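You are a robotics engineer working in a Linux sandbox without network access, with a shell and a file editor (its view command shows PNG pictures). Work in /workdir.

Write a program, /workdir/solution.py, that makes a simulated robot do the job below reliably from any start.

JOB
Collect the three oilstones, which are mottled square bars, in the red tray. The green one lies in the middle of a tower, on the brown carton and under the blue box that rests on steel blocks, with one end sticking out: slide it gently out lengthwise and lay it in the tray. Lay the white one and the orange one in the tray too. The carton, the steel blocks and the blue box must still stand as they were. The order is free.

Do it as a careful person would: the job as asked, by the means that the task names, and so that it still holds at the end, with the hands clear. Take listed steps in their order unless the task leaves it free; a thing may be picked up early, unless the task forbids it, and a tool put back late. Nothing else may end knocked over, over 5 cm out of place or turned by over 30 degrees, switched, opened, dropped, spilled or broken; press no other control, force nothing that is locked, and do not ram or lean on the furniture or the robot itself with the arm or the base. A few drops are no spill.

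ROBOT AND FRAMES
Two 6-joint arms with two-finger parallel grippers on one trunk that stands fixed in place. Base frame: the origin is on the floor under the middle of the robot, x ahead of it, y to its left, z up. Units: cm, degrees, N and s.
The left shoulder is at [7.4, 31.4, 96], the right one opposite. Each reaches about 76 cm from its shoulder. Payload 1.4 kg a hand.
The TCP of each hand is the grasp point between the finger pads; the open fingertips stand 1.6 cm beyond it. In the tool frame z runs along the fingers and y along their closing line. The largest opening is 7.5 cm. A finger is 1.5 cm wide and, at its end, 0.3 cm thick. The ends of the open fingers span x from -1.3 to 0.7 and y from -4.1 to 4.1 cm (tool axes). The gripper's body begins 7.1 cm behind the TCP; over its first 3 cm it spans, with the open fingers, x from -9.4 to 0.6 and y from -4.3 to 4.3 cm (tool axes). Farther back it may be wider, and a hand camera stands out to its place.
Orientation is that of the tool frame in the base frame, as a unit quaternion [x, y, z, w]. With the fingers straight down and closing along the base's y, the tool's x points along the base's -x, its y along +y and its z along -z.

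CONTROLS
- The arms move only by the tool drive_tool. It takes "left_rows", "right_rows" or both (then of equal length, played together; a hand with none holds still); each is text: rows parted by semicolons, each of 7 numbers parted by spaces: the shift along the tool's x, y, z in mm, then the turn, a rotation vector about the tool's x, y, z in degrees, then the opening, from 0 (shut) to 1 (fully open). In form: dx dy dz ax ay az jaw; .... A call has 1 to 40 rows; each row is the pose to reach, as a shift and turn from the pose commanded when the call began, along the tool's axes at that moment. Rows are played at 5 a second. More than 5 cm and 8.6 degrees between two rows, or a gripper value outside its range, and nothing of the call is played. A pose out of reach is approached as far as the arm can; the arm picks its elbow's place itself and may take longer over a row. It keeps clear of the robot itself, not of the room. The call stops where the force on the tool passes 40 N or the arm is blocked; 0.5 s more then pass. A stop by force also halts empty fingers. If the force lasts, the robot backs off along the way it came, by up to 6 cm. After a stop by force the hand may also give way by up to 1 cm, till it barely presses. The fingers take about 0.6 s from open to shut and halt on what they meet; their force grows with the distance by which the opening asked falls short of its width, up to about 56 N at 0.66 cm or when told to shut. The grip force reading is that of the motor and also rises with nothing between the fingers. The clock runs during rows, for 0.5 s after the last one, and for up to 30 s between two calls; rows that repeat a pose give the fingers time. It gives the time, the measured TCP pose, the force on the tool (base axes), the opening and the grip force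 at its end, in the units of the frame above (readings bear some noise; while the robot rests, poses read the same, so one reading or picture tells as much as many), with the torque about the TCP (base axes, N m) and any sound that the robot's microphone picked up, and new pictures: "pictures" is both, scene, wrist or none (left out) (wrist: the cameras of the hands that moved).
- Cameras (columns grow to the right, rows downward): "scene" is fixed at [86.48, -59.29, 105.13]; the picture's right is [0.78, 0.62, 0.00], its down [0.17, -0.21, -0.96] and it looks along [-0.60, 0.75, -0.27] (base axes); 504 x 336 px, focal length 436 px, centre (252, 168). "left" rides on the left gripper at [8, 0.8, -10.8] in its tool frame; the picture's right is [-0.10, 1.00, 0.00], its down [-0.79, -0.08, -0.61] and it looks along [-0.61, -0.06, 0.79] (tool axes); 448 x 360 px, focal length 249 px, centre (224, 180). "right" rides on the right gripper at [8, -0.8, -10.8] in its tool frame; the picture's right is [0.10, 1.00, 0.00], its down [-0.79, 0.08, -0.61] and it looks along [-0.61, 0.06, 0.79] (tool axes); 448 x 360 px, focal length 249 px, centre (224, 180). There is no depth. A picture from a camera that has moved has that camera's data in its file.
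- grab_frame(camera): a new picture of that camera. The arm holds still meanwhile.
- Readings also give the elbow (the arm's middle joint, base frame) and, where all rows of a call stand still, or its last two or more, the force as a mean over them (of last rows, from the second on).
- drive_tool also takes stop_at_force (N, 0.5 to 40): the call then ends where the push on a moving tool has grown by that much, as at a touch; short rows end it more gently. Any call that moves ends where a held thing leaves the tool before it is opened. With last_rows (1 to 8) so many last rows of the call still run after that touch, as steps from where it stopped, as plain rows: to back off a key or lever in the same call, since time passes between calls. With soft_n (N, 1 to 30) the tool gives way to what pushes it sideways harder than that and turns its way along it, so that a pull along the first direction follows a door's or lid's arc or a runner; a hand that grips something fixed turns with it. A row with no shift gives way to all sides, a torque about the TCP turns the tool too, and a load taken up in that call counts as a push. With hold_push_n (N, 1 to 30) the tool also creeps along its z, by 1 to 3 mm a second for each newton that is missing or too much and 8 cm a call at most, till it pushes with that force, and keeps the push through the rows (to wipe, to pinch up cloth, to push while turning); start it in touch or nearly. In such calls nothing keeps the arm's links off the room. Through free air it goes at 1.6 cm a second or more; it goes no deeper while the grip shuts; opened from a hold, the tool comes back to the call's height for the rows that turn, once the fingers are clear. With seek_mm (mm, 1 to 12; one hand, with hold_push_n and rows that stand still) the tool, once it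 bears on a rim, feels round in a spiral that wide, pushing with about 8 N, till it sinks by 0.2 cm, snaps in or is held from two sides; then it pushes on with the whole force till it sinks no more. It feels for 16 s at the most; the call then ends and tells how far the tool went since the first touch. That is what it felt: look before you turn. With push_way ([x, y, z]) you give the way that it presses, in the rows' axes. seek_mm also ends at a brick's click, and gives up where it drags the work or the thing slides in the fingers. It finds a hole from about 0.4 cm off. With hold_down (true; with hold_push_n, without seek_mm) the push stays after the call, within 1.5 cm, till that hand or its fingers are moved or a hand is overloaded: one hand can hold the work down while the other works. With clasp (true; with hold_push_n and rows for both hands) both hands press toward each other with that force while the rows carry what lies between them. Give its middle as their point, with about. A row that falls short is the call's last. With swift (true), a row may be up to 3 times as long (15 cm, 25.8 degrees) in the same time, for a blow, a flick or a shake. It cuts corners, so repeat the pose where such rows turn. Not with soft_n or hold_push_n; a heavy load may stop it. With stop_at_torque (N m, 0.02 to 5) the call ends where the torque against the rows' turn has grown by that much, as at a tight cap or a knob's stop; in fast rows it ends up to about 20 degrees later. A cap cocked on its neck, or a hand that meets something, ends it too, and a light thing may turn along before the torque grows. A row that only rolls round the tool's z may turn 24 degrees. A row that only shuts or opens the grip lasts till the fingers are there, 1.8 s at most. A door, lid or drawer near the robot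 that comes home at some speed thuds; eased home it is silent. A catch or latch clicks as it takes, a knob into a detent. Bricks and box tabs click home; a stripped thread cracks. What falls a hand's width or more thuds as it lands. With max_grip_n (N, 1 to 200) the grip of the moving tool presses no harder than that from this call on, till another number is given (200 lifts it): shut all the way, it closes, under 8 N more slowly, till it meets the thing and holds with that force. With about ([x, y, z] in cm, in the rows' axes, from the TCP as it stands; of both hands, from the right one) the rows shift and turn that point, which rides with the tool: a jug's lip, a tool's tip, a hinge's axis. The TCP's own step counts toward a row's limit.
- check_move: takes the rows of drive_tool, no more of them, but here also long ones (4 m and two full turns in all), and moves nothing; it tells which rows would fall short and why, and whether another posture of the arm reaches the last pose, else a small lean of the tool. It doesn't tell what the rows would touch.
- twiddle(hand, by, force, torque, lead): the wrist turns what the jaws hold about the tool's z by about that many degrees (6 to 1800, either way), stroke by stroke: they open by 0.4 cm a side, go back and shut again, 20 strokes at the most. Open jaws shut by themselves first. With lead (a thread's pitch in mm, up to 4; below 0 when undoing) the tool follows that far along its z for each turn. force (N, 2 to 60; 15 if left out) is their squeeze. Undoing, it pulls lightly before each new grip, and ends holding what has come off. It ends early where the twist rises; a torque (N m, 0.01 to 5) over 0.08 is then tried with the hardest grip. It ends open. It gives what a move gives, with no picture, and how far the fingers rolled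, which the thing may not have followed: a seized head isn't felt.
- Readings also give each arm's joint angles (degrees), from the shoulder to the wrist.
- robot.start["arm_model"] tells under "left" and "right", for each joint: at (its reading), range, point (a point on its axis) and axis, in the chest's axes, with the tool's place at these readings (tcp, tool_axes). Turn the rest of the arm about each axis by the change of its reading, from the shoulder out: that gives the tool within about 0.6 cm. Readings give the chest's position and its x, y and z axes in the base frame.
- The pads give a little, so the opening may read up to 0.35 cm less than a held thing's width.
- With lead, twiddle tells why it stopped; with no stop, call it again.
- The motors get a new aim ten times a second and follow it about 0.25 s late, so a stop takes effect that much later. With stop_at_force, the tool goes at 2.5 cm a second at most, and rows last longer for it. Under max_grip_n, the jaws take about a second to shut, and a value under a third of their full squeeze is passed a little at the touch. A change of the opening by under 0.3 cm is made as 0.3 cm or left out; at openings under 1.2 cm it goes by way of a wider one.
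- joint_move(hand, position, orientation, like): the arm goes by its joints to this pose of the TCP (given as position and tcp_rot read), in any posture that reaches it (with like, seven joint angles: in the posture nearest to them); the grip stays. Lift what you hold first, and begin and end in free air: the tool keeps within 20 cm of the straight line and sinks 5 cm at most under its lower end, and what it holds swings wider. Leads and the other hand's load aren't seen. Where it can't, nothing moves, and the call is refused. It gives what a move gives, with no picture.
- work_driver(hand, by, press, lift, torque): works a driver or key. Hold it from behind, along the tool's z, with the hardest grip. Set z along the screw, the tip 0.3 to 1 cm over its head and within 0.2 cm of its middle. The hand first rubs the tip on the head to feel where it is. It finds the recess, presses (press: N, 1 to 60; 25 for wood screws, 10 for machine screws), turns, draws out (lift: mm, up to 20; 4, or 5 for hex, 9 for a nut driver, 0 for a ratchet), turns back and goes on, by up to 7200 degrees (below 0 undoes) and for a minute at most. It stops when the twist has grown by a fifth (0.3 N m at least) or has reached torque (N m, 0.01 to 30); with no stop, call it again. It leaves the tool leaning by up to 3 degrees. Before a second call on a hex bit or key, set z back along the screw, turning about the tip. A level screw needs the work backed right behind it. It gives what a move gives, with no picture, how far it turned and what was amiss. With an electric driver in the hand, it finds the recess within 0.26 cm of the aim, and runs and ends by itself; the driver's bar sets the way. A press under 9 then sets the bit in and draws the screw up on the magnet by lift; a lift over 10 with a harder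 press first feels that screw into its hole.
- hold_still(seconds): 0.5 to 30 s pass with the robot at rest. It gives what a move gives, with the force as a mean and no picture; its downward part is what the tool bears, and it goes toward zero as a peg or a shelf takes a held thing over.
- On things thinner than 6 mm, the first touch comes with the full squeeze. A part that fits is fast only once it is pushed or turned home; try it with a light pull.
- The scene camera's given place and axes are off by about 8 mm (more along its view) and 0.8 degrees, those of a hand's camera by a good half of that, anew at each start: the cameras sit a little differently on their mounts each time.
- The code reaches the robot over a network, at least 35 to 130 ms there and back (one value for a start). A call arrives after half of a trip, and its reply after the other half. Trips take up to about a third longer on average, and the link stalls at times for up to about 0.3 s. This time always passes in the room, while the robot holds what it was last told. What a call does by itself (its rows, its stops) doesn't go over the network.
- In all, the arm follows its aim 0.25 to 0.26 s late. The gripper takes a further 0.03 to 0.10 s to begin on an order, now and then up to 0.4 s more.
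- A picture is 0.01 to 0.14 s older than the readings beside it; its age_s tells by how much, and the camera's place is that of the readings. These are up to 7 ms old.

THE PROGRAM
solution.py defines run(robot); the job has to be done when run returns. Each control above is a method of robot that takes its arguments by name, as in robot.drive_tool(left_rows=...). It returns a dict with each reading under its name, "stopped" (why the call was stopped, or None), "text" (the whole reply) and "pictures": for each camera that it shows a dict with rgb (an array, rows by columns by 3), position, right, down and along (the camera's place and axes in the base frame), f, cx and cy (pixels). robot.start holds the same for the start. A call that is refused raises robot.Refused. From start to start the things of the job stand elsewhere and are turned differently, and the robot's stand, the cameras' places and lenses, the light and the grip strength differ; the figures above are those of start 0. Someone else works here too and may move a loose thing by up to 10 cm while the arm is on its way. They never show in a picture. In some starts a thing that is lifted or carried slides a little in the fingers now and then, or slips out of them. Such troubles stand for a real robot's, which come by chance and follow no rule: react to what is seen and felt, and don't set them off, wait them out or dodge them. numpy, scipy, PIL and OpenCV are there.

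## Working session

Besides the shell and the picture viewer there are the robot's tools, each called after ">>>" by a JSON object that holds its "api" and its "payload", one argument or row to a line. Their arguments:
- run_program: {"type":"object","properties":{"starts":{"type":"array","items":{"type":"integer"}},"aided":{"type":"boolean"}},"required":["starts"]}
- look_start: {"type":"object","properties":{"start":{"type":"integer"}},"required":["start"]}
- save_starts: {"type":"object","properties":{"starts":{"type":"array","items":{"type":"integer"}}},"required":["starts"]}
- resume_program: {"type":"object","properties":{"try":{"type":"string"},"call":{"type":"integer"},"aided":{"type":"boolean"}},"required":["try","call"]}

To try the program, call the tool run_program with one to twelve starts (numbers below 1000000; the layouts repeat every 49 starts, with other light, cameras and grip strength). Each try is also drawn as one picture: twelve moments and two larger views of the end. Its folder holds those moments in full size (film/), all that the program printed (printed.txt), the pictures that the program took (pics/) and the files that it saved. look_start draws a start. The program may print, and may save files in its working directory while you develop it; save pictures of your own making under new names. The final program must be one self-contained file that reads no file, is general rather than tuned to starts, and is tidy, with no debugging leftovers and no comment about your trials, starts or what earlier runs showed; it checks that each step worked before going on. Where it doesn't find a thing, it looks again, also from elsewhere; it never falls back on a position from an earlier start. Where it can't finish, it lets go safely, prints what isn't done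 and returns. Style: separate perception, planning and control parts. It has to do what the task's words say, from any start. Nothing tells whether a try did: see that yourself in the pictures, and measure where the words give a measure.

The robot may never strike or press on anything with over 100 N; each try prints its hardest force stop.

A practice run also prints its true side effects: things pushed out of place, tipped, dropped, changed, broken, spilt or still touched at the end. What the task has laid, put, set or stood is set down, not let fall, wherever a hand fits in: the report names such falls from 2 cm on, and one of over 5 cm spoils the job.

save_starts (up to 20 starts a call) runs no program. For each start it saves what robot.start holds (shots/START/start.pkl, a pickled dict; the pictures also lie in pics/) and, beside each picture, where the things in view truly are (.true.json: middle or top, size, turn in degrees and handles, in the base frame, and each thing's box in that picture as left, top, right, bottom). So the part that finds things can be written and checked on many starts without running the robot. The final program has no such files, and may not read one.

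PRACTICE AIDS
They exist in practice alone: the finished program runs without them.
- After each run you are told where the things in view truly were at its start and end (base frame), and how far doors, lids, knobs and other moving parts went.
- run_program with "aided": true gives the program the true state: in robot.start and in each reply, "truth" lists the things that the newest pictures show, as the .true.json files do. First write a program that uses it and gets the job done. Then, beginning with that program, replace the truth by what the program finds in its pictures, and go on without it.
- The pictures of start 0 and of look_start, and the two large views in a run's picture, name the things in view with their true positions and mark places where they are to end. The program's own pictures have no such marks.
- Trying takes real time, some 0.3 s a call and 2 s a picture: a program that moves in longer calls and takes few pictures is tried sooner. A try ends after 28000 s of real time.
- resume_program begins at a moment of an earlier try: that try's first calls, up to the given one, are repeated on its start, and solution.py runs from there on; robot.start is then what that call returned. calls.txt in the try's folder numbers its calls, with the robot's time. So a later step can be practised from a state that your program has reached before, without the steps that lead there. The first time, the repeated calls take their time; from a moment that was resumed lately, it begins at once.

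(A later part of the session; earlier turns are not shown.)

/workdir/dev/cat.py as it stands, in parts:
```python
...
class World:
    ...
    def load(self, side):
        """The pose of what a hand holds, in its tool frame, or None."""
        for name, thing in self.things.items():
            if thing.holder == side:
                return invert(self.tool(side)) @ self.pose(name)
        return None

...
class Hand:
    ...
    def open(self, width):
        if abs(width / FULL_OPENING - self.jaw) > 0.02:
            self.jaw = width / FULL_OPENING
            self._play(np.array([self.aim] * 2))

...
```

>>> {"api": "run_program", "payload": {
  "starts": [0,1,3,4,5,6,8,9,11,12,20,25],
  "aided": true
}}

```text
start 0: the program ran to its end; ended at 529 s after 420 calls; force stops 0; side effects: reject tray was pushed out of place; oilstone is still touched; picture: runs/011_start0/film.png
truly, at the start (base frame, cm): oilstone middle [57.5, 39.9, 82.2], turned -90.0 degrees; reject tray top [48.9, 6.1, 71.5], turned 156.0 degrees; oilstone middle [53.6, 23.8, 72.2], turned 7.0 degrees; oilstone middle [50.0, -18.7, 72.2], turned -103.0 degrees; spares box middle [52.5, 46.0, 88.0], turned -90.0 degrees; steel block blank middle [52.5, 46.0, 84.0], turned -90.0 degrees; steel block blank middle [52.5, 46.0, 82.0], turned -90.0 degrees; reject tray middle [48.9, 6.1, 72.2], turned 156.0 degrees; carton middle [57.0, 44.0, 76.0], turned -85.0 degrees; steel block blank middle [61.5, 46.0, 84.0], turned -90.0 degrees; steel block blank middle [61.5, 46.0, 82.0], turned -90.0 degrees
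truly, at the end (base frame, cm): oilstone middle [57.5, 39.9, 82.2], turned -90.0 degrees; reject tray top [43.4, -1.0, 71.5], turned 159.0 degrees; oilstone middle [20.0, 42.4, 102.2], turned 39.0 degrees; oilstone middle [50.0, -18.7, 72.2], turned -103.0 degrees; spares box middle [52.5, 46.0, 88.0], turned -90.0 degrees; steel block blank middle [52.5, 46.0, 84.0], turned -90.0 degrees; steel block blank middle [52.5, 46.0, 82.0], turned -90.0 degrees; carton middle [57.0, 44.0, 76.0], turned -85.0 degrees; steel block blank middle [61.5, 46.0, 84.0], turned -90.0 degrees; steel block blank middle [61.5, 46.0, 82.0], turned -90.0 degrees
the white stone is not where it was
the white stone did not get to its place
the white stone did not get to its place
the white stone did not get to its place
the white stone did not get to its place
the white stone did not get to its place
the white stone did not get to its place
the white stone did not get to its place
the white stone did not get to its place
the white stone did not get to its place
the white stone did not get to its place
the white stone did not get to its place
the white stone did not get to its place
the white stone did not get to its place
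the white stone did not get to its place
the white stone did not get to its place
the white stone did not get to its place
the white stone did not get to its place
the white stone did not get to its place
the white stone did not get to its place
the white stone did not get to its place
the white stone did not get to its place
the white stone did not get to its place
the white stone did not get to its place
the white stone did not get to its place
the white stone did not get to its place
the white stone did not get to its place
the white stone did not get to its place
the white stone did not get to its place
the white stone did not get to its place
the white stone did not get to its place
the white stone did not get to its place
the white stone did not get to its place
the white stone did not get to its place
the white stone did not get to its place
the white stone did not get to its place
the white stone did not get to its place
the white stone did not get to its place
the white stone did not get to its place
the white stone did not get to its place
the white stone did not get to its place
the white stone did not get to its place
the white stone did not get to its place
not done: ['white', 'orange', 'green']

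start 1: the program ran to its end; ended at 378 s after 254 calls; force stops 0; side effects: none; picture: runs/011_start1/film.png
truly, at the start (base frame, cm): oilstone middle [55.9, 20.9, 82.2], turned -90.0 degrees; reject tray top [56.7, -13.3, 71.5], turned -129.0 degrees; oilstone middle [40.2, 9.9, 72.2], turned -60.0 degrees; oilstone middle [38.9, -38.7, 72.2], turned -74.0 degrees; spares box middle [50.9, 27.0, 88.0], turned -90.0 degrees; steel block blank middle [50.9, 27.0, 84.0], turned -90.0 degrees; steel block blank middle [50.9, 27.0, 82.0], turned -90.0 degrees; steel block blank middle [59.9, 27.0, 84.0], turned -90.0 degrees; steel block blank middle [59.9, 27.0, 82.0], turned -90.0 degrees; reject tray middle [56.7, -13.3, 72.2], turned -129.0 degrees; carton middle [55.4, 25.0, 76.0], turned -85.0 degrees
truly, at the end (base frame, cm): oilstone middle [59.0, -17.0, 72.7], turned -129.0 degrees; reject tray top [56.7, -13.3, 71.5], turned -129.0 degrees; oilstone middle [57.5, -12.8, 72.7], turned 50.0 degrees; oilstone middle [53.1, -11.4, 72.7], turned 51.0 degrees; spares box middle [50.9, 27.0, 88.0], turned -90.0 degrees; steel block blank middle [50.9, 27.0, 84.0], turned -90.0 degrees; steel block blank middle [50.9, 27.0, 82.0], turned -90.0 degrees; steel block blank middle [59.9, 27.0, 84.0], turned -90.0 degrees; steel block blank middle [59.9, 27.0, 82.0], turned -90.0 degrees; carton middle [55.4, 25.0, 76.0], turned -85.0 degrees
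the white stone is not where it was
the place for the white stone has changed
the right hand was stopped: stopped in row 5 (right hand): the held thing left the tool; the commanded pose is now the measured one
the right hand was stopped: stopped in row 2 (right hand): the held thing left the tool; the commanded pose is now the measured one
the green stone did not get to its place
the green stone did not get to its place
the place for the green stone has changed
not done: []

start 3: the program ran to its end; ended at 211 s after 126 calls; force stops 0; side effects: none; picture: runs/011_start3/film.png
truly, at the start (base frame, cm): oilstone middle [47.5, 24.9, 82.2], turned -90.0 degrees; reject tray top [44.2, -7.0, 71.5], turned -162.0 degrees; oilstone middle [44.1, 9.2, 72.2], turned 157.0 degrees; oilstone middle [51.6, -23.6, 72.2], turned -37.0 degrees; spares box middle [42.5, 31.0, 88.0], turned -90.0 degrees; reject tray middle [44.2, -7.0, 72.2], turned -162.0 degrees; steel block blank middle [42.5, 31.0, 84.0], turned -90.0 degrees; steel block blank middle [42.5, 31.0, 82.0], turned -90.0 degrees; steel block blank middle [51.5, 31.0, 84.0], turned -90.0 degrees; steel block blank middle [51.5, 31.0, 82.0], turned -90.0 degrees; carton middle [47.0, 29.0, 76.0], turned -85.0 degrees
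truly, at the end (base frame, cm): oilstone middle [43.5, -11.6, 72.7], turned -162.0 degrees; reject tray top [44.2, -7.0, 71.5], turned -162.0 degrees; oilstone middle [43.9, -7.4, 72.7], turned -163.0 degrees; oilstone middle [43.9, -3.0, 72.7], turned 18.0 degrees; spares box middle [42.5, 31.0, 88.0], turned -90.0 degrees; steel block blank middle [42.5, 31.0, 84.0], turned -90.0 degrees; steel block blank middle [42.5, 31.0, 82.0], turned -90.0 degrees; steel block blank middle [51.5, 31.0, 84.0], turned -90.0 degrees; steel block blank middle [51.5, 31.0, 82.0], turned -90.0 degrees; carton middle [47.0, 29.0, 76.0], turned -85.0 degrees
the orange stone is not where it was
the green stone did not get to its place
not done: []

start 4: the program ran to its end; ended at 140 s after 98 calls; force stops 0; side effects: oilstone on the floor; reject tray was pushed out of place; oilstone is still touched; picture: runs/011_start4/film.png
truly, at the start (base frame, cm): oilstone middle [57.5, 25.2, 82.2], turned -90.0 degrees; reject tray top [56.1, -6.2, 71.5], turned -91.0 degrees; oilstone middle [48.2, 13.1, 72.2], turned 99.0 degrees; oilstone middle [55.9, -36.7, 72.2], turned 42.0 degrees; spares box middle [52.5, 31.3, 88.0], turned -90.0 degrees; steel block blank middle [52.5, 31.3, 84.0], turned -90.0 degrees; steel block blank middle [52.5, 31.3, 82.0], turned -90.0 degrees; reject tray middle [56.1, -6.2, 72.2], turned -91.0 degrees; steel block blank middle [61.5, 31.3, 84.0], turned -90.0 degrees; steel block blank middle [61.5, 31.3, 82.0], turned -90.0 degrees; carton middle [57.0, 29.3, 76.0], turned -85.0 degrees
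truly, at the end (base frame, cm): oilstone middle [57.5, 25.2, 82.2], turned -90.0 degrees; reject tray top [60.0, -40.0, 71.5], turned -104.0 degrees; oilstone middle [21.5, -43.6, 97.3], turned -40.0 degrees; spares box middle [52.5, 31.3, 88.0], turned -90.0 degrees; steel block blank middle [52.5, 31.3, 84.0], turned -90.0 degrees; steel block blank middle [52.5, 31.3, 82.0], turned -90.0 degrees; steel block blank middle [61.5, 31.3, 84.0], turned -90.0 degrees; carton middle [57.0, 29.3, 76.0], turned -85.0 degrees; steel block blank middle [61.5, 31.3, 82.0], turned -90.0 degrees
the place for the white stone has changed
the place for the white stone has changed
the place for the white stone has changed
the place for the white stone has changed
the place for the white stone has changed
no place for the white stone is in reach
no place for the white stone is in reach
no place for the white stone is in reach
no place for the white stone is in reach
no place for the white stone is in reach
no place for the white stone is in reach
no place for the white stone is in reach
no place for the white stone is in reach
no place for the white stone is in reach
no place for the white stone is in reach
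no place for the white stone is in reach
no place for the white stone is in reach
no place for the white stone is in reach
no place for the white stone is in reach
no place for the white stone is in reach
no place for the white stone is in reach
no place for the white stone is in reach
no place for the white stone is in reach
no place for the white stone is in reach
no place for the white stone is in reach
no place for the white stone is in reach
no place for the white stone is in reach
no place for the white stone is in reach
no place for the white stone is in reach
no place for the white stone is in reach
no place for the white stone is in reach
no place for the white stone is in reach
no place for the white stone is in reach
no place for the white stone is in reach
no place for the white stone is in reach
no place for the white stone is in reach
no place for the white stone is in reach
no place for the white stone is in reach
no place for the white stone is in reach
no place for the white stone is in reach
no place for the white stone is in reach
no place for the white stone is in reach
no place for the white stone is in reach
not done: ['white', 'orange', 'green']

start 5: the program ran to its end; ended at 494 s after 258 calls; force stops 0; side effects: none; picture: runs/011_start5/film.png
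truly, at the start (base frame, cm): oilstone middle [52.5, 22.7, 82.2], turned -90.0 degrees; reject tray top [57.4, -7.0, 71.5], turned 30.0 degrees; oilstone middle [55.8, 11.2, 72.2], turned -177.0 degrees; oilstone middle [46.6, -27.9, 72.2], turned -120.0 degrees; spares box middle [47.5, 28.8, 88.0], turned -90.0 degrees; steel block blank middle [47.5, 28.8, 82.0], turned -90.0 degrees; steel block blank middle [56.5, 28.8, 84.0], turned -90.0 degrees; steel block blank middle [56.5, 28.8, 82.0], turned -90.0 degrees; carton middle [52.0, 26.8, 76.0], turned -85.0 degrees; reject tray middle [57.4, -7.0, 72.2], turned 30.0 degrees
truly, at the end (base frame, cm): oilstone middle [54.5, 23.2, 82.2], turned -55.0 degrees; reject tray top [57.4, -7.0, 71.5], turned 30.0 degrees; oilstone middle [57.7, -7.2, 72.7], turned -150.0 degrees; oilstone middle [54.6, -4.1, 72.7], turned -150.0 degrees; spares box middle [47.5, 28.8, 88.0], turned -90.0 degrees; steel block blank middle [47.5, 28.8, 82.0], turned -90.0 degrees; steel block blank middle [56.6, 28.9, 84.0], turned -89.0 degrees; steel block blank middle [56.6, 28.9, 82.0], turned -89.0 degrees; carton middle [52.0, 26.8, 76.0], turned -85.0 degrees
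the white stone did not get to its place
the white stone did not get to its place
the white stone did not get to its place
the green stone is not where it was
the green stone is not where it was
the green stone is not where it was
the green stone is not where it was
the green stone is not where it was
the green stone is not where it was
the green stone is not where it was
the green stone is not where it was
the green stone is not where it was
the green stone is not where it was
the green stone is not where it was
the green stone is not where it was
the green stone is not where it was
the green stone is not where it was
the green stone is not where it was
the green stone is not where it was
the green stone is not where it was
the green stone is not where it was
the green stone is not where it was
not done: ['green']

start 6: the program ran to its end; ended at 529 s after 260 calls; force stops 0; side effects: none; picture: runs/011_start6/film.png
truly, at the start (base frame, cm): oilstone middle [57.5, 34.7, 82.2], turned -90.0 degrees; reject tray top [51.9, -0.3, 71.5], turned -4.0 degrees; oilstone middle [48.6, 24.2, 72.2], turned 166.0 degrees; oilstone middle [58.3, -12.3, 72.2], turned -7.0 degrees; spares box middle [52.5, 40.8, 88.0], turned -90.0 degrees; reject tray middle [51.9, -0.3, 72.2], turned -4.0 degrees; steel block blank middle [52.5, 40.8, 84.0], turned -90.0 degrees; steel block blank middle [52.5, 40.8, 82.0], turned -90.0 degrees; steel block blank middle [61.5, 40.8, 84.0], turned -90.0 degrees; carton middle [57.0, 38.8, 76.0], turned -85.0 degrees; steel block blank middle [61.5, 40.8, 82.0], turned -90.0 degrees
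truly, at the end (base frame, cm): oilstone middle [57.5, 34.7, 82.2], turned -90.0 degrees; oilstone middle [51.3, -0.2, 72.7], turned 176.0 degrees; oilstone middle [50.2, -4.1, 72.7], turned -4.0 degrees; spares box middle [52.5, 40.8, 88.0], turned -90.0 degrees; steel block blank middle [52.5, 40.8, 84.0], turned -90.0 degrees; steel block blank middle [52.5, 40.8, 82.0], turned -90.0 degrees; steel block blank middle [61.5, 40.8, 84.0], turned -90.0 degrees; carton middle [57.0, 38.8, 76.0], turned -85.0 degrees; steel block blank middle [61.5, 40.8, 82.0], turned -90.0 degrees
the green stone is not where it was
the green stone is not where it was
the green stone is not where it was
the green stone is not where it was
the green stone is not where it was
the green stone is not where it was
the green stone is not where it was
the green stone is not where it was
the green stone is not where it was
the green stone is not where it was
the green stone is not where it was
the green stone is not where it was
the green stone is not where it was
the green stone is not where it was
the green stone is not where it was
the green stone is not where it was
the green stone is not where it was
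the green stone is not where it was
the green stone is not where it was
the green stone is not where it was
the green stone is not where it was
not done: ['green']

start 8: the program ran to its end; ended at 456 s after 311 calls; force stops 0; side effects: none; picture: runs/011_start8/film.png
truly, at the start (base frame, cm): oilstone middle [67.6, 20.9, 82.2], turned -90.0 degrees; reject tray top [66.5, -13.4, 71.5], turned -81.0 degrees; oilstone middle [46.9, -0.5, 72.2], turned -39.0 degrees; oilstone middle [66.6, -31.8, 72.2], turned 139.0 degrees; spares box middle [62.6, 27.0, 88.0], turned -90.0 degrees; reject tray middle [66.5, -13.4, 72.2], turned -81.0 degrees; steel block blank middle [62.6, 27.0, 84.0], turned -90.0 degrees; steel block blank middle [62.6, 27.0, 82.0], turned -90.0 degrees
truly, at the end (base frame, cm): oilstone middle [66.9, -13.5, 72.7], turned 175.0 degrees; oilstone middle [67.3, -18.3, 72.7], turned -5.0 degrees; oilstone middle [66.1, -8.9, 72.7], turned 175.0 degrees; spares box middle [62.6, 27.0, 88.0], turned -90.0 degrees
no grasp for the white stone is in reach
the white stone is not where it was
the place for the orange stone has changed
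the place for the orange stone has changed
the orange stone did not get to its place
the orange stone did not get to its place
the right hand was stopped: stopped in row 3 (right hand): the held thing left the tool; the commanded pose is now the measured one
the green stone is not where it was
the white stone is not where it was
the white stone is not where it was
the orange stone is not where it was
the orange stone is not where it was
the right hand was stopped: stopped in row 5 (right hand): the held thing left the tool; the commanded pose is now the measured one
not done: []

start 9: the program ran to its end; ended at 356 s after 241 calls; force stops 0; side effects: none; picture: runs/011_start9/film.png
truly, at the start (base frame, cm): oilstone middle [61.7, 20.9, 82.2], turned -90.0 degrees; reject tray top [67.5, -13.0, 71.5], turned 34.0 degrees; oilstone middle [49.3, 13.1, 72.2], turned -86.0 degrees; oilstone middle [50.1, -34.8, 72.2], turned -122.0 degrees; spares box middle [56.7, 27.0, 88.0], turned -90.0 degrees; steel block blank middle [56.7, 27.0, 82.0], turned -90.0 degrees; steel block blank middle [65.7, 27.0, 84.0], turned -90.0 degrees; carton middle [61.2, 25.0, 76.0], turned -85.0 degrees; steel block blank middle [65.7, 27.0, 82.0], turned -90.0 degrees
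truly, at the end (base frame, cm): oilstone middle [63.8, -10.9, 72.7], turned -146.0 degrees; reject tray top [67.5, -13.0, 71.5], turned 34.0 degrees; oilstone middle [68.8, -17.0, 72.7], turned 34.0 degrees; oilstone middle [66.1, -14.0, 72.7], turned -146.0 degrees; spares box middle [56.7, 27.0, 88.0], turned -90.0 degrees; steel block blank middle [56.7, 27.0, 82.0], turned -90.0 degrees
the left hand was stopped: stopped in row 5 (left hand): the held thing left the tool; the commanded pose is now the measured one
the white stone is not where it was
the right hand was stopped: stopped in row 5 (right hand): the held thing left the tool; the commanded pose is now the measured one
not done: []

start 11: the program ran to its end; ended at 327 s after 188 calls; force stops 0; side effects: none; picture: runs/011_start11/film.png
truly, at the start (base frame, cm): oilstone middle [42.4, 30.9, 82.2], turned -90.0 degrees; reject tray top [46.7, 5.9, 71.5], turned 53.0 degrees; oilstone middle [37.2, 21.4, 72.2], turned -178.0 degrees; oilstone middle [41.4, -28.4, 72.2], turned -138.0 degrees; spares box middle [37.4, 37.0, 88.0], turned -90.0 degrees; steel block blank middle [37.4, 37.0, 84.0], turned -90.0 degrees; steel block blank middle [37.4, 37.0, 82.0], turned -90.0 degrees; steel block blank middle [46.4, 37.0, 84.0], turned -90.0 degrees; steel block blank middle [46.4, 37.0, 82.0], turned -90.0 degrees; carton middle [41.9, 35.0, 76.0], turned -85.0 degrees; reject tray middle [46.7, 5.9, 72.2], turned 53.0 degrees
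truly, at the end (base frame, cm): oilstone middle [51.0, 4.8, 72.7], turned -127.0 degrees; reject tray top [46.7, 5.9, 71.5], turned 53.0 degrees; oilstone middle [42.6, 6.6, 72.7], turned -128.0 degrees; oilstone middle [46.3, 5.6, 72.7], turned -125.0 degrees; spares box middle [37.4, 37.0, 88.0], turned -90.0 degrees; steel block blank middle [37.4, 37.0, 84.0], turned -90.0 degrees; steel block blank middle [37.4, 37.0, 82.0], turned -90.0 degrees; steel block blank middle [46.4, 37.0, 84.0], turned -90.0 degrees; steel block blank middle [46.4, 37.0, 82.0], turned -90.0 degrees; carton middle [41.9, 35.1, 76.0], turned -84.0 degrees
the white stone is not where it was
the left hand was stopped: stopped in row 5 (left hand): the held thing left the tool; the commanded pose is now the measured one
the left hand was stopped: stopped in row 2 (left hand): the held thing left the tool; the commanded pose is now the measured one
the white stone is not where it was
the right hand did not get to the white stone
not done: []

start 12: the program ran to its end; ended at 264 s after 123 calls; force stops 0; side effects: none; picture: runs/011_start12/film.png
truly, at the start (base frame, cm): oilstone middle [57.5, 12.8, 82.2], turned -90.0 degrees; reject tray top [49.7, -21.1, 71.5], turned -72.0 degrees; oilstone middle [54.0, -3.2, 72.2], turned -21.0 degrees; oilstone middle [53.3, -39.1, 72.2], turned 147.0 degrees; spares box middle [52.5, 18.9, 88.0], turned -90.0 degrees; reject tray middle [49.7, -21.1, 72.2], turned -72.0 degrees; steel block blank middle [52.5, 18.9, 82.0], turned -90.0 degrees; steel block blank middle [61.5, 18.9, 84.0], turned -90.0 degrees; steel block blank middle [61.5, 18.9, 82.0], turned -90.0 degrees; carton middle [57.0, 16.9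, 76.0], turned -85.0 degrees
truly, at the end (base frame, cm): oilstone middle [57.5, 12.8, 82.2], turned -90.0 degrees; reject tray top [49.7, -21.1, 71.5], turned -72.0 degrees; oilstone middle [49.4, -20.8, 72.7], turned -72.0 degrees; oilstone middle [52.9, -18.4, 72.7], turned 109.0 degrees; spares box middle [52.5, 18.9, 88.0], turned -90.0 degrees; steel block blank middle [52.5, 18.9, 82.0], turned -90.0 degrees; reject tray middle [49.7, -21.1, 72.2], turned -72.0 degrees
no grasp for the green stone is in reach
no grasp for the green stone is in reach
no grasp for the green stone is in reach
no grasp for the green stone is in reach
no grasp for the green stone is in reach
no grasp for the green stone is in reach
no grasp for the green stone is in reach
no grasp for the green stone is in reach
no grasp for the green stone is in reach
no grasp for the green stone is in reach
no grasp for the green stone is in reach
no grasp for the green stone is in reach
no grasp for the green stone is in reach
no grasp for the green stone is in reach
no grasp for the green stone is in reach
no grasp for the green stone is in reach
no grasp for the green stone is in reach
no grasp for the green stone is in reach
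no grasp for the green stone is in reach
no grasp for the green stone is in reach
no grasp for the green stone is in reach
not done: ['green']

start 20: the program ran to its end; ended at 625 s after 354 calls; force stops 0; side effects: none; picture: runs/011_start20/film.png
truly, at the start (base frame, cm): oilstone middle [54.1, 25.9, 82.2], turned -90.0 degrees; reject tray top [55.5, -2.1, 71.5], turned -177.0 degrees; oilstone middle [35.0, 14.9, 72.2], turned 87.0 degrees; oilstone middle [57.2, -15.2, 72.2], turned -6.0 degrees; spares box middle [49.1, 32.0, 88.0], turned -90.0 degrees; reject tray middle [55.5, -2.1, 72.2], turned -177.0 degrees; steel block blank middle [49.1, 32.0, 84.0], turned -90.0 degrees; steel block blank middle [49.1, 32.0, 82.0], turned -90.0 degrees; steel block blank middle [58.1, 32.0, 84.0], turned -90.0 degrees; steel block blank middle [58.1, 32.0, 82.0], turned -90.0 degrees; carton middle [53.6, 30.0, 76.0], turned -85.0 degrees
truly, at the end (base frame, cm): oilstone middle [52.8, -7.3, 72.7], turned -177.0 degrees; reject tray top [55.5, -2.2, 71.5], turned -177.0 degrees; oilstone middle [55.1, -2.9, 72.7], turned 180.0 degrees; oilstone middle [54.5, 1.8, 72.7], turned 3.0 degrees; spares box middle [49.1, 32.4, 88.0], turned -86.0 degrees; steel block blank middle [49.1, 32.1, 84.0], turned -90.0 degrees; steel block blank middle [49.1, 32.1, 82.0], turned -90.0 degrees; steel block blank middle [58.1, 32.1, 84.0], turned -90.0 degrees; carton middle [53.6, 30.0, 76.0], turned -85.0 degrees; steel block blank middle [58.1, 32.1, 82.0], turned -90.0 degrees
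the green stone is not where it was
the green stone is not where it was
the green stone is not where it was
the green stone is not where it was
the green stone is not where it was
the green stone is not where it was
the green stone is not where it was
the green stone is not where it was
the right hand was stopped: stopped in row 19 (right hand): the held thing left the tool; the commanded pose is now the measured one
the green stone is not where it was
not done: []

start 25: the program ran to its end; ended at 204 s after 123 calls; force stops 0; side effects: none; picture: runs/011_start25/film.png
truly, at the start (base frame, cm): oilstone middle [52.5, 16.5, 82.2], turned -90.0 degrees; reject tray top [44.8, -14.2, 71.5], turned 12.0 degrees; oilstone middle [50.2, 0.5, 72.2], turned 170.0 degrees; oilstone middle [49.9, -30.5, 72.2], turned 156.0 degrees; spares box middle [47.5, 22.6, 88.0], turned -90.0 degrees; reject tray middle [44.8, -14.2, 72.2], turned 12.0 degrees; steel block blank middle [47.5, 22.6, 84.0], turned -90.0 degrees; steel block blank middle [47.5, 22.6, 82.0], turned -90.0 degrees; steel block blank middle [56.5, 22.6, 84.0], turned -90.0 degrees; steel block blank middle [56.5, 22.6, 82.0], turned -90.0 degrees; carton middle [52.0, 20.6, 76.0], turned -85.0 degrees
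truly, at the end (base frame, cm): oilstone middle [42.1, -10.5, 72.7], turned -167.0 degrees; reject tray top [44.8, -14.2, 71.5], turned 12.0 degrees; oilstone middle [45.0, -14.1, 72.7], turned -168.0 degrees; oilstone middle [44.4, -18.4, 72.7], turned -168.0 degrees; spares box middle [47.5, 22.9, 88.0], turned -90.0 degrees; steel block blank middle [47.4, 22.7, 84.0], turned -90.0 degrees; steel block blank middle [47.5, 22.7, 82.0], turned -90.0 degrees; steel block blank middle [56.5, 22.7, 84.0], turned -90.0 degrees; steel block blank middle [56.5, 22.7, 82.0], turned -90.0 degrees; carton middle [52.0, 20.6, 76.0], turned -85.0 degrees
the white stone is not where it was
not done: []
```

```bash
cd /workdir && sed -n 8,48p runs/011_start0/notes.txt | sed 's/ e([^)]*)//g' | cut -c1-200
```

```text
16: PICK white L s-0 t12 cost 4.4
18: settle [-0.18 -0.04  0.1   0.03  0.04  0.08]
19: LOOK#7 l 1s b d0.1/0.1; w d0.6/0.2; g d0.1/0.1 | c 0.55/0.00/0.2/0 !t 0.31/0.73/0.3/1 w+ 0.81/0.78/1.0/0
20: settle [ 0.    0.01  0.05  0.2  -0.06  0.03]
21: LOOK#8 l 1s  | !t 0.28/0.00/0.3/1 !w+ 0.23/0.10/0.6/1
21: SETBACK the white stone is not where it was
24: LOOK#9 l 2s b d0.6/0.4; t d0.5/0.4; w d10.5/10.3; g d0.6/0.4 | c 0.72/0.00/0.4/7 t 0.66/0.81/0.8/2 w+ 0.75/0.66/0.7/5
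24: PICK white L s-5 t33 cost 6.7
25: settle [-0.05 -0.14  0.    0.03  0.26  0.01]
26: LOOK#10 l 0s w d0.8/6.5 | w 0.79/0.77/0.7/8
28: settle [ 0.1   0.05  0.03 -0.07 -0.24 -0.12]
29: LOOK#11 l 1s w d0.4/1.3 | w 0.70/0.77/0.7/6
34: settle [ 0.23 -0.08  0.43 -0.19 -0.44 -0.12]
35: LOOK#12 l 1s w d0.9/1.1 | w+ 0.84/0.69/0.7/3
39: settle [-0.89  0.05  0.33 -0.11  0.35 -0.11]
43: SHUT 2.44
45: LOOK#13 l 1s  | !w 0.31/0.54/0.4/4
45: PLACES white (True, array([ 0.  ,  0.  ,  0.55, -0.  ,  0.  ,  0.  ])) cost 2.0
48: settle [-0.15  0.13 -0.33  0.1   0.5   0.08]
49: LOOK#14 l 1s w* d0.9/2.0 | !t+ 0.48/0.57/0.3/5 w+ 0.77/0.38/0.4/3 !o 0.25/-0.09/0.3/1
52: settle [ 0.93 -0.66  1.87 -1.28 -2.28 -0.1 ]
52: SETBACK the white stone did not get to its place
54: LOOK#15 l 1s w* d0.3/2.5 | !t 0.01/0.10/0.4/0 w+ 0.79/0.41/0.4/0 !o 0.15/-0.03/0.4/1
54: PLACES white (True, array([ 0.  ,  0.  ,  0.55,  0.  ,  0.  , -0.  ])) cost 2.0
57: settle [-0.01  0.05 -0.07  0.04 -0.01  0.24]
58: LOOK#16 l 1s w* d0.1/0.1 | !t+ 0.62/0.57/0.2/5 w 0.75/0.44/0.4/0 !o 0.29/-0.05/0.3/1
61: settle [ 1.19 -0.72  1.98 -1.49 -2.89 -0.08]
61: SETBACK the white stone did not get to its place
63: LOOK#17 l 2s w* d0.4/2.9 | !t 0.01/0.10/0.4/0 w+ 0.63/0.41/0.4/0 !o 0.13/0.00/0.2/0
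63: PLACES white (True, array([-0.  ,  0.  ,  0.55,  0.  , -0.  ,  0.  ])) cost 2.0
65: settle [ 0.04  0.01 -0.03 -0.12 -0.08  0.15]
66: LOOK#18 l 2s w* d0.0/0.2 | !t+ 0.62/0.54/0.2/6 w 0.68/0.41/0.4/0 !o 0.26/0.00/0.3/1
69: settle [ 1.24 -0.76  2.02 -1.69 -2.89  0.04]
69: SETBACK the white stone did not get to its place
71: LOOK#19 l 1s w* d0.3/3.5 | !t 0.01/-0.02/0.4/0 w+ 0.70/0.41/0.4/0 !o 0.22/0.00/0.2/1
71: PLACES white (True, array([ 0.  ,  0.  ,  0.55,  0.  ,  0.  , -0.  ])) cost 2.2
72: settle [-0.16  0.15 -0.11  0.34  0.54 -0.01]
73: LOOK#20 l 1s w* d0.1/0.2 | !t+ 0.57/0.47/0.2/6 w 0.73/0.44/0.4/0 !o 0.26/-0.13/0.3/0
76: settle [ 1.33 -0.7   1.95 -1.57 -2.89  0.12]
76: SETBACK the white stone did not get to its place
78: LOOK#21 l 1s  | !t 0.00/-0.12/0.4/0 !w+ 0.39/0.65/0.6/6 !o 0.27/0.00/0.2/1
```

View /workdir/runs/011_start0/film.png

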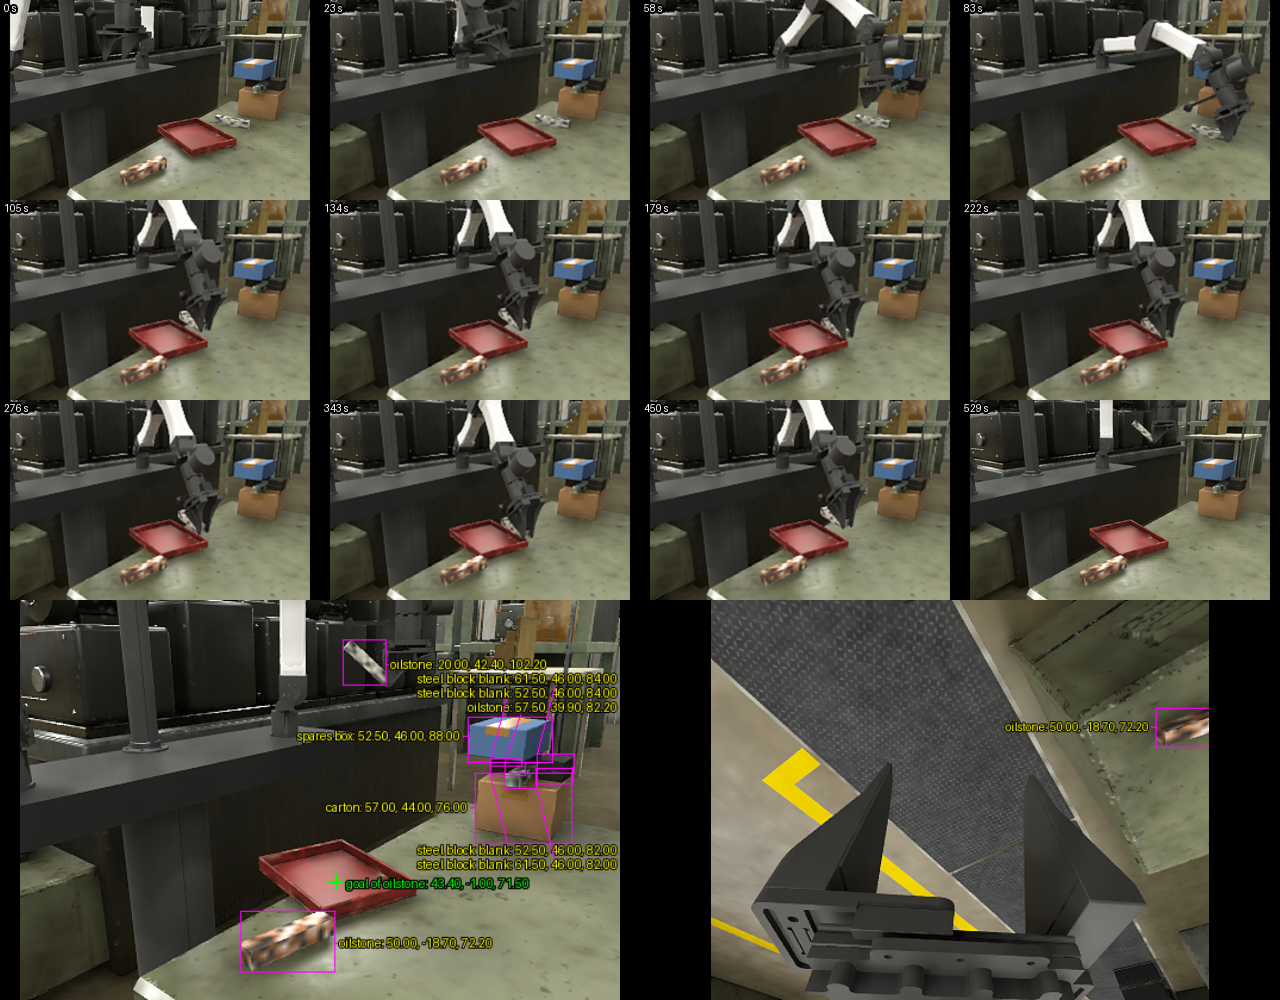

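```bash
cd /workdir && cat > dev/moves.py <<'E'
# moves.py RUN [a b]: when did things truly move
import sys,pickle,numpy as np
np.set_printoptions(precision=1,suppress=True)
L=pickle.load(open('/workdir/runs/%s/log.pkl'%sys.argv[1],'rb')); a,b=(map(int,sys.argv[2:4])) if len(sys.argv)>2 else (0,9999)
last={}
for k,(name,kw,r) in enumerate([('start',{},L[0])]+L[1]):
    out=[]
    for t in r.get('truth') or []:
        if 'centre' not in t or t['name'].startswith('steel'): continue
        v=np.r_[t['centre'],t['yaw']]; seen=last.setdefault(t['name'],[])
        if not any(np.abs(v-s)[:3].max()<0.25 and abs((v[3]-s[3]+90)%180-90)<2 for s in seen):
            out.append('%s %s'%(t['name'][-6:],v)); seen.append(v)
    if out and a<=k<=b: print(k,'%.0fs'%r['time_s'],name[:4],'; '.join(out))
E
python3 dev/moves.py 011_start0 0 70; python3 - <<'E'
import pickle
L=pickle.load(open('/workdir/runs/011_start0/log.pkl','rb'))
for k in (29,30,35,36,43,44,45,46,47,48,49,50,51,52):
    n,kw,r=L[1][k-1]; print(k,n,r['time_s'],r['left_position'],r['left_ft_force'],r.get('sound'),len(r.get('truth') or []))
print(L[1][50][2]['text']); print(L[1][50][2].keys())
E
```

```text
0 0s star lstone [ 57.5  39.9  82.2 -90. ]; lstone [53.6 23.8 72.2  7. ]; lstone [  50.   -18.7   72.2 -103. ]; es box [ 52.5  46.   88.  -90. ]; t tray [ 48.9   6.1  72.2 156. ]; carton [ 57.  44.  76. -85.]
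20 61s driv lstone [61.9 18.3 72.2  6. ]
41 87s driv lstone [61.8 18.6 72.2  9. ]
42 88s driv lstone [61.8 18.8 72.2 11. ]
44 90s driv lstone [60.6 19.1 74.6 11. ]
46 94s driv lstone [ 46.6   7.1  74.7 -23. ]; t tray [ 43.2  -1.   72.2 160. ]
47 95s driv lstone [ 46.4   6.8  75.1 -23. ]
48 96s driv lstone [ 46.8   6.6  75.9 -23. ]
50 99s driv lstone [ 48.8   5.5  74.7 -24. ]
53 102s driv lstone [ 47.9   6.3  77.5 -25. ]
55 104s driv lstone [ 47.7   6.5  76.3 -25. ]
59 109s driv lstone [ 49.    5.8  74.7 -25. ]
60 110s driv lstone [ 49.3   5.6  74.7 -25. ]
62 112s driv lstone [ 48.7   6.   77.8 -25. ]Traceback (most recent call last):
  File "<stdin>", line 4, in <module>
KeyError: 'time_s'
```

```bash
cd /workdir && export OMP_NUM_THREADS=1 OPENBLAS_NUM_THREADS=1 && python3 - <<'E'
import pickle
L=pickle.load(open('/workdir/runs/011_start0/log.pkl','rb'))
for k in range(28,53):
    n,kw,r=L[1][k-1]
    if n!='grab_frame': print(k,r['time_s'],r['left_position'],r['left_ft_force'],r['left_grip_width'],r.get('left_joint angles'),len(kw['left_rows'].split(';')))
print(L[1][45][2]['text']); print(L[1][45][2].keys())
E
python3 dev/look.py 011_start0 9 10 11 12 13 14 15 16
```

```text
28 74.2 [65.65, 18.89, 75.07] [0.5, 0.0, 0.1] 7.5 [10.5, 70.6, 0.0, 49.8, 26.6, 94.2, 17.3] 1
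30 76.0 [67.26, 18.77, 73.09] [-12.1, 1.5, 2.6] 7.5 [10.3, 82.8, 0.0, 29.0, 36.4, 94.2, 16.9] 3
31 77.3 [67.22, 18.79, 73.19] [8.7, -2.7, 1.7] 7.48 [10.4, 84.3, 0.0, 25.4, 39.0, 94.3, 16.9] 1
32 78.2 [67.29, 18.8, 73.19] [10.2, -2.7, -0.1] 7.48 [10.3, 83.5, 0.0, 27.3, 37.6, 94.3, 16.9] 1
33 79.1 [67.25, 18.81, 73.05] [-14.1, 1.8, 5.0] 7.48 [10.3, 83.2, 0.0, 28.3, 36.8, 94.3, 16.9] 1
34 80.1 [67.44, 18.77, 73.13] [6.5, -2.6, 3.7] 7.5 [10.3, 83.5, 0.0, 27.6, 36.9, 94.2, 16.9] 1
36 81.8 [67.3, 18.85, 73.24] [-6.6, 0.5, 3.8] 7.48 [10.4, 87.2, 0.0, 19.3, 42.6, 94.6, 16.6] 1
37 82.6 [67.27, 18.89, 73.24] [-1.0, -0.7, 2.8] 7.48 [10.4, 88.0, 0.0, 17.6, 43.7, 94.7, 16.6] 1
38 83.5 [67.27, 18.89, 73.23] [-1.7, -0.8, 3.3] 7.48 [10.3, 88.0, 0.0, 17.6, 43.6, 94.6, 16.6] 1
39 84.3 [67.22, 18.93, 73.16] [-1.2, -1.1, 4.3] 7.48 [10.4, 88.8, 0.0, 16.1, 44.6, 94.9, 16.5] 1
40 85.5 [67.26, 19.85, 73.03] [-1.9, 0.4, 4.8] 4.4 [10.0, 87.8, 0.0, 18.5, 43.4, 96.3, 16.2] 2
41 86.6 [67.35, 19.91, 72.98] [2.1, 0.2, 5.6] 3.39 [9.9, 87.5, 0.0, 19.3, 42.6, 96.4, 16.2] 2
42 87.6 [67.22, 20.01, 72.44] [-2.5, 0.7, 4.9] 2.68 [9.8, 90.0, 0.0, 15.2, 44.8, 96.3, 16.2] 2
43 88.8 [67.24, 20.01, 72.47] [-1.3, -0.1, 3.1] 2.44 [9.8, 90.0, 0.0, 15.1, 44.8, 96.3, 16.0] 2
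44 90.5 [66.39, 20.05, 75.26] [1.8, 0.4, -4.8] 2.44 [10.0, 84.2, 0.0, 20.0, 47.4, 96.5, 16.0] 5
46 94.0 [52.36, 4.8, 75.03] [3.3, -2.6, -2.9] 2.42 [29.6, 54.6, 0.0, 80.4, 16.4, 94.5, 4.1] 10
47 94.8 [52.18, 4.46, 75.51] [4.9, -3.2, -4.0] 2.42 [29.5, 53.8, 0.0, 80.9, 16.3, 93.0, 4.5] 1
48 95.7 [52.68, 4.43, 76.45] [4.5, -3.3, -4.7] 2.42 [29.5, 52.7, 0.0, 80.8, 16.2, 93.6, 4.5] 1
50 98.7 [54.52, 3.28, 74.8] [-4.9, 1.7, 9.1] 2.42 [29.4, 58.5, 0.0, 74.1, 15.8, 92.7, 3.5] 7
51 99.5 [54.53, 3.33, 74.79] [0.2, 0.8, 12.0] 2.42 [29.4, 58.2, 0.0, 75.0, 14.8, 92.7, 3.3] 1
52 100.3 [54.51, 3.34, 74.75] [-5.8, 3.2, 12.4] 2.42 [29.4, 58.3, 0.0, 75.0, 14.9, 92.7, 3.1] 1
time_s: 94.0
left_position: [52.36, 4.8, 75.03]
left_tcp_rot: [0.204, 0.946, -0.035, 0.248]
left_ft_force: [3.3, -2.6, -2.9]
left_wrist_torque: [0.13, -0.09, 0.03]
left_grip_width: 2.42
left_grasp_force: 56.2
left_joint angles: [29.6, 54.6, 0.0, 80.4, 16.4, 94.5, 4.1]
left_elbow: [26.49, 18.41, 111.31]
right_position: [24.96, -44.63, 98.83]
right_tcp_rot: [0.359, 0.933, -0.001, 0.012]
right_ft_force: [-1.8, 1.0, -1.0]
right_wrist_torque: [-0.03, -0.02, 0.03]
right_grip_width: 7.5
right_grasp_force: 0.0
right_joint angles: [-38.5, 1.2, 0.0, 101.2, 76.2, 89.7, 3.6]
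right_elbow: [8.0, -31.6, 122.4]
left joints allow a turn about the tool's z of: [120.0, -110.0]
chest position: [-0.0, 0.01, 95.99]
chest axes: [[1.0, 0.0, 0.0], [0.0, 1.0, 0.0], [0.0, 0.0, 1.0]]
dict_keys(['stopped', 'text', 'time_s', 'left_position', 'left_tcp_rot', 'left_ft_force', 'left_wrist_torque', 'left_grip_width', 'left_grasp_force', 'left_joint angles', 'left_elbow', 'right_position', 'right_tcp_rot', 'right_ft_force', 'right_wrist_torque', 'right_grip_width', 'right_grasp_force', 'right_joint angles', 'right_elbow', "left joints allow a turn about the tool's z of", 'chest position', 'chest axes', 'truth', 'pictures'])
9 b d0.6/0.4 e(0.6 -0.0 -0.1 -0); t d0.5/0.4 e(0.3 -0.4 -0.1 -0); w d10.5/10.3 e(1.2 -0.6 -0.4 4); g d0.6/0.4 e(0.6 -0.1 -0.1 -0) | c 0.72/0.00/0.4/7 t 0.66/0.81/0.8/2 w+ 0.75/0.66/0.7/5
10 w d0.8/6.5 e(0.9 -0.4 0.1 -0) | w 0.79/0.77/0.7/8
11 w d0.4/1.3 e(0.9 -0.3 0.3 -0) | w 0.70/0.77/0.7/6
12 w d0.9/1.1 e(1.8 -0.3 0.3 -0) | w+ 0.84/0.69/0.7/3
13  | !w 0.31/0.54/0.4/4
14 w* d0.9/2.0 e(1.7 -0.7 0.2 -0) | !t+ 0.48/0.57/0.3/5 w+ 0.77/0.38/0.4/3 !o 0.25/-0.09/0.3/1
15 w* d0.3/2.5 e(1.5 -0.6 0.1 0) | !t 0.01/0.10/0.4/0 w+ 0.79/0.41/0.4/0 !o 0.15/-0.03/0.4/1
16 w* d0.1/0.1 e(1.4 -0.7 0.1 1) | !t+ 0.62/0.57/0.2/5 w 0.75/0.44/0.4/0 !o 0.29/-0.05/0.3/1
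```

View /workdir/dev/v.png

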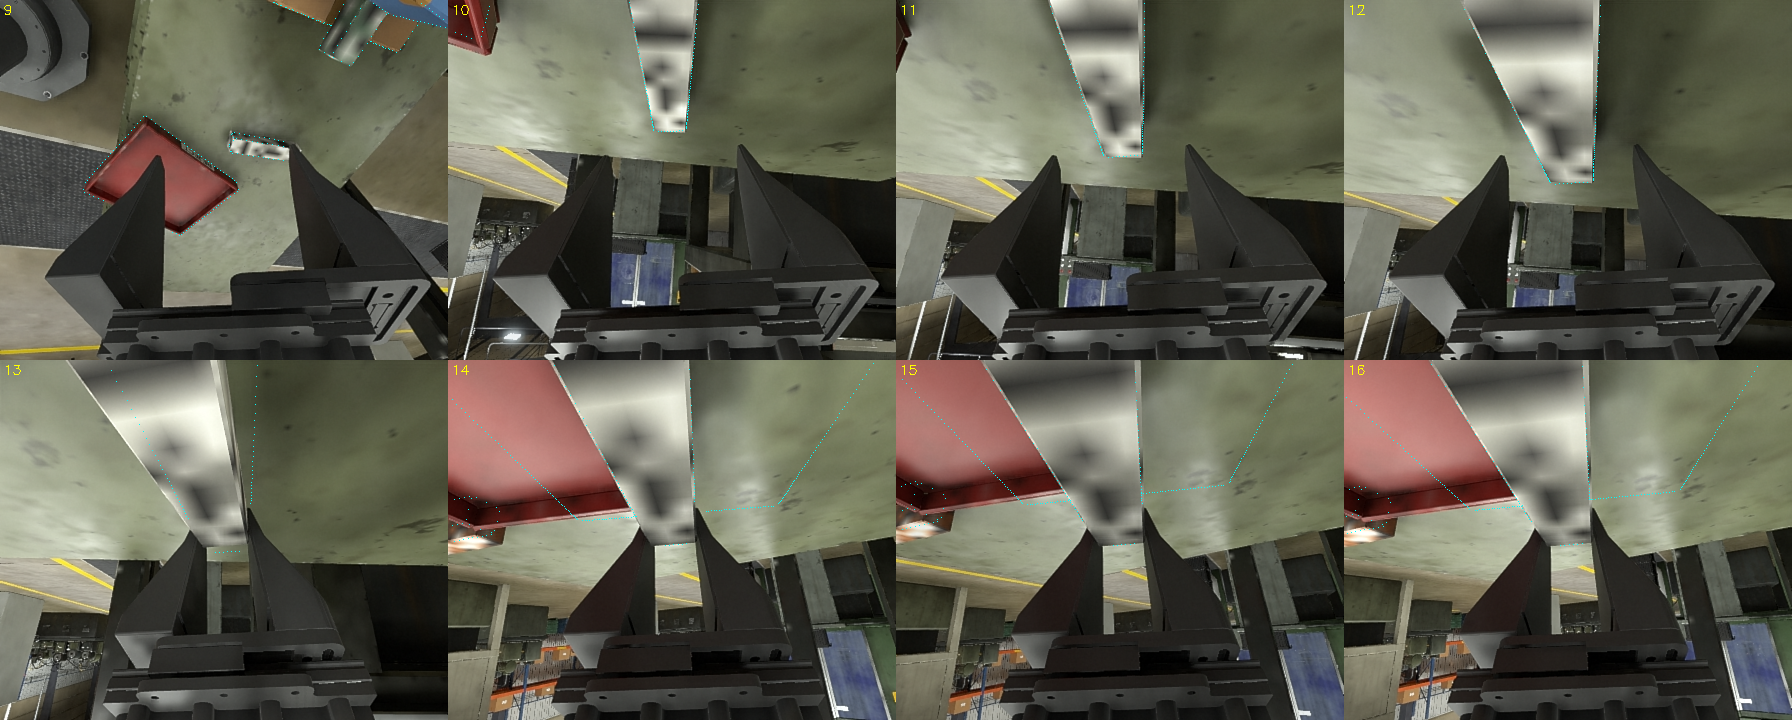

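```bash
cd /workdir && export OMP_NUM_THREADS=1 OPENBLAS_NUM_THREADS=1 && cat > dev/n <<'E'
#!/bin/sh
# n RUN first last : notes between two call numbers, short
awk -F: -v a=$2 -v b=$3 '$1>=a && $1<=b' /workdir/runs/$1/notes.txt | sed 's/ e([^)]*)//g; s/; [bg] d[0-9.\/]*//; s/  */ /g; s/array//' | cut -c1-${4:-170}
E
chmod +x dev/n; dev/n 011_start4 16 66; python3 dev/moves.py 011_start4 1 70
```

```text
16: LOOK#6 r 2s t d0.4/0.5 | t 0.66/0.78/0.7/3 !o+ 0.35/0.63/0.6/0
18: LOOK#7 r 3s b d0.9/1.0; t d0.4/1.0; w d0.7/1.0 | c 0.64/0.35/0.5/4 t 0.64/0.75/0.8/1 w 0.82/0.57/0.9/0 !o+ 0.47/0.41/0.6/0
20: LOOK#8 r 1s o d40.3/42.3 | o+ 0.79/0.72/0.8/0
20: PICK white R s0 t40 g-20 cost 9.0
22: settle [-0.05 -0.13 -0.38 -0.23 0.33 0.03]
23: LOOK#9 r 2s w d0.9/0.4 | !c 0.16/0.04/0.8/0 w 0.63/0.53/1.0/14
24: settle [-0.17 -0.09 0.02 -0.37 0.1 -0.04]
25: LOOK#10 r 1s w d0.2/0.2 | !c 0.25/0.29/0.6/5 w 0.69/0.55/1.0/2
26: settle [-0.02 -0.03 0.1 -0.23 0.08 0.14]
27: LOOK#11 r 1s w d0.1/0.6 | !c 0.15/0.12/0.3/1 w 0.63/0.37/1.0/4
31: settle [-0.08 0.03 -0.12 0.14 -0.14 -0.09]
35: SHUT 2.46
37: LOOK#12 r 2s w* d1.9/11.9 | !c 0.16/0.21/0.5/0 w+ 0.55/0.70/0.8/7
37: PLACES white (True, ([ -6. , 0. , 0.55, -0. , 0. , -90. ])) cost 3.7
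40: settle [-0.33 -0.05 -0.59 -0.06 0.82 0.17]
41: LOOK#13 r 1s t d8.9/3.3; w* d1.0/4.1 | t+ 0.51/0.61/0.5/7 w+ 0.53/0.53/0.6/1
41: SETBACK the place for the white stone has changed
42: LOOK#14 r 1s t d0.1/0.9; w* d0.1/0.6 | t 0.53/0.64/0.6/1 w 0.53/0.51/0.6/0
42: PLACES white (True, ([ -6. , 0. , 1.57, -7.85, -7.85, -89.75])) cost 6.0
45: settle [-0.09 -0.22 -0.4 0.01 0.42 -0.19]
46: LOOK#15 r 1s t d6.2/3.2 | t+ 0.74/0.66/0.4/3 !w+ 0.35/0.65/0.5/11
46: SETBACK the place for the white stone has changed
47: LOOK#16 r 1s t d0.1/0.2 | t 0.75/0.66/0.4/1 !w+ 0.49/0.54/0.9/4
47: PLACES white (True, ([ -6. , 0. , 1.57, -7.85, -7.85, -89.75])) cost 5.8
50: settle [-0.34 -0.02 -0.43 -0.3 0.83 0.14]
51: LOOK#17 r 1s t d5.7/3.3; w* d1.4/11.9 | t+ 0.78/0.71/0.3/2 w+ 0.51/0.41/0.8/3
51: SETBACK the place for the white stone has changed
52: LOOK#18 r 2s t d0.0/0.1; w* d0.0/0.1 | t 0.76/0.71/0.4/0 w 0.52/0.40/0.8/0
52: PLACES white (True, ([ -6. , 0. , 1.57, -7.85, -7.85, -89.75])) cost 6.2
55: settle [-0.27 -0.2 -0.43 -0.08 0.92 -0.35]
56: LOOK#19 r 1s t d7.1/4.2; w* d2.3/17.3 | t+ 0.76/0.76/0.4/2 w+ 0.67/0.71/0.8/9
56: SETBACK the place for the white stone has changed
57: LOOK#20 r 1s t d0.0/0.1; w* d0.0/0.1 | t 0.74/0.76/0.3/1 w 0.71/0.70/0.8/0
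57: PLACES white (True, ([ -3. , 0. , 0.55, -0. , 0. , -90. ])) cost 2.7
58: settle [-0.15 0.05 0.13 0.12 0.51 0.13]
59: LOOK#21 r 1s w* d0.7/37.0 | !t+ 0.78/0.75/0.3/4 w+ 0.51/0.45/0.5/11
59: SETBACK the place for the white stone has changed
60: LOOK#22 r 1s w* d0.0/0.2 | !t 0.32/0.34/0.4/1 w 0.50/0.44/0.5/0
60: PLACES white [] cost inf
60: SETBACK no place for the white stone is in reach
61: LOOK#23 r 1s w* d0.0/0.1 | !t 0.32/0.34/0.4/1 w 0.50/0.44/0.5/0
61: PLACES white [] cost inf
61: SETBACK no place for the white stone is in reach
62: LOOK#24 r 1s w* d0.0/0.1 | !t 0.32/0.34/0.4/1 w 0.52/0.44/0.5/0
62: PLACES white [] cost inf
62: SETBACK no place for the white stone is in reach
63: LOOK#25 r 1s w* d0.0/0.1 | !t 0.32/0.34/0.4/1 w 0.53/0.43/0.5/0
63: PLACES white [] cost inf
63: SETBACK no place for the white stone is in reach
64: LOOK#26 r 1s w* d0.0/0.1 | !t 0.32/0.34/0.4/1 w 0.53/0.43/0.5/0
64: PLACES white [] cost inf
64: SETBACK no place for the white stone is in reach
65: LOOK#27 r 1s w* d0.0/0.0 | !t 0.32/0.34/0.4/1 w 0.52/0.43/0.5/0
65: PLACES white [] cost inf
65: SETBACK no place for the white stone is in reach
66: LOOK#28 r 1s w* d0.0/0.0 | !t 0.32/0.34/0.4/1 w 0.52/0.43/0.5/0
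66: PLACES white [] cost inf
66: SETBACK no place for the white stone is in reach
33 77s driv lstone [48.1 13.1 72.2 95. ]
34 78s driv lstone [47.9 13.2 72.2 78. ]
36 81s driv lstone [47.3 12.7 75.1 78. ]
38 86s driv lstone [56.7  0.6 73.8  2. ]; t tray [ 59.  -10.5  72.2 -88. ]
39 86s driv lstone [57.   0.3 74.1  1. ]; t tray [ 59.  -10.9  72.2 -89. ]
43 90s driv lstone [63.5 -5.2 74.  -2. ]; t tray [ 61.5 -16.4  72.2 -92. ]
44 91s driv lstone [63.6 -5.9 73.6 -2. ]; t tray [ 61.4 -17.1  72.2 -92. ]
45 92s driv lstone [63.9 -6.2 74.2 -3. ]Traceback (most recent call last):
  File "/workdir/dev/moves.py", line 13, in <module>
    if out and a<=k<=b: print(k,'%.0fs'%r['time_s'],name[:4],'; '.join(out))
                                        ~^^^^^^^^^^
KeyError: 'time_s'
```

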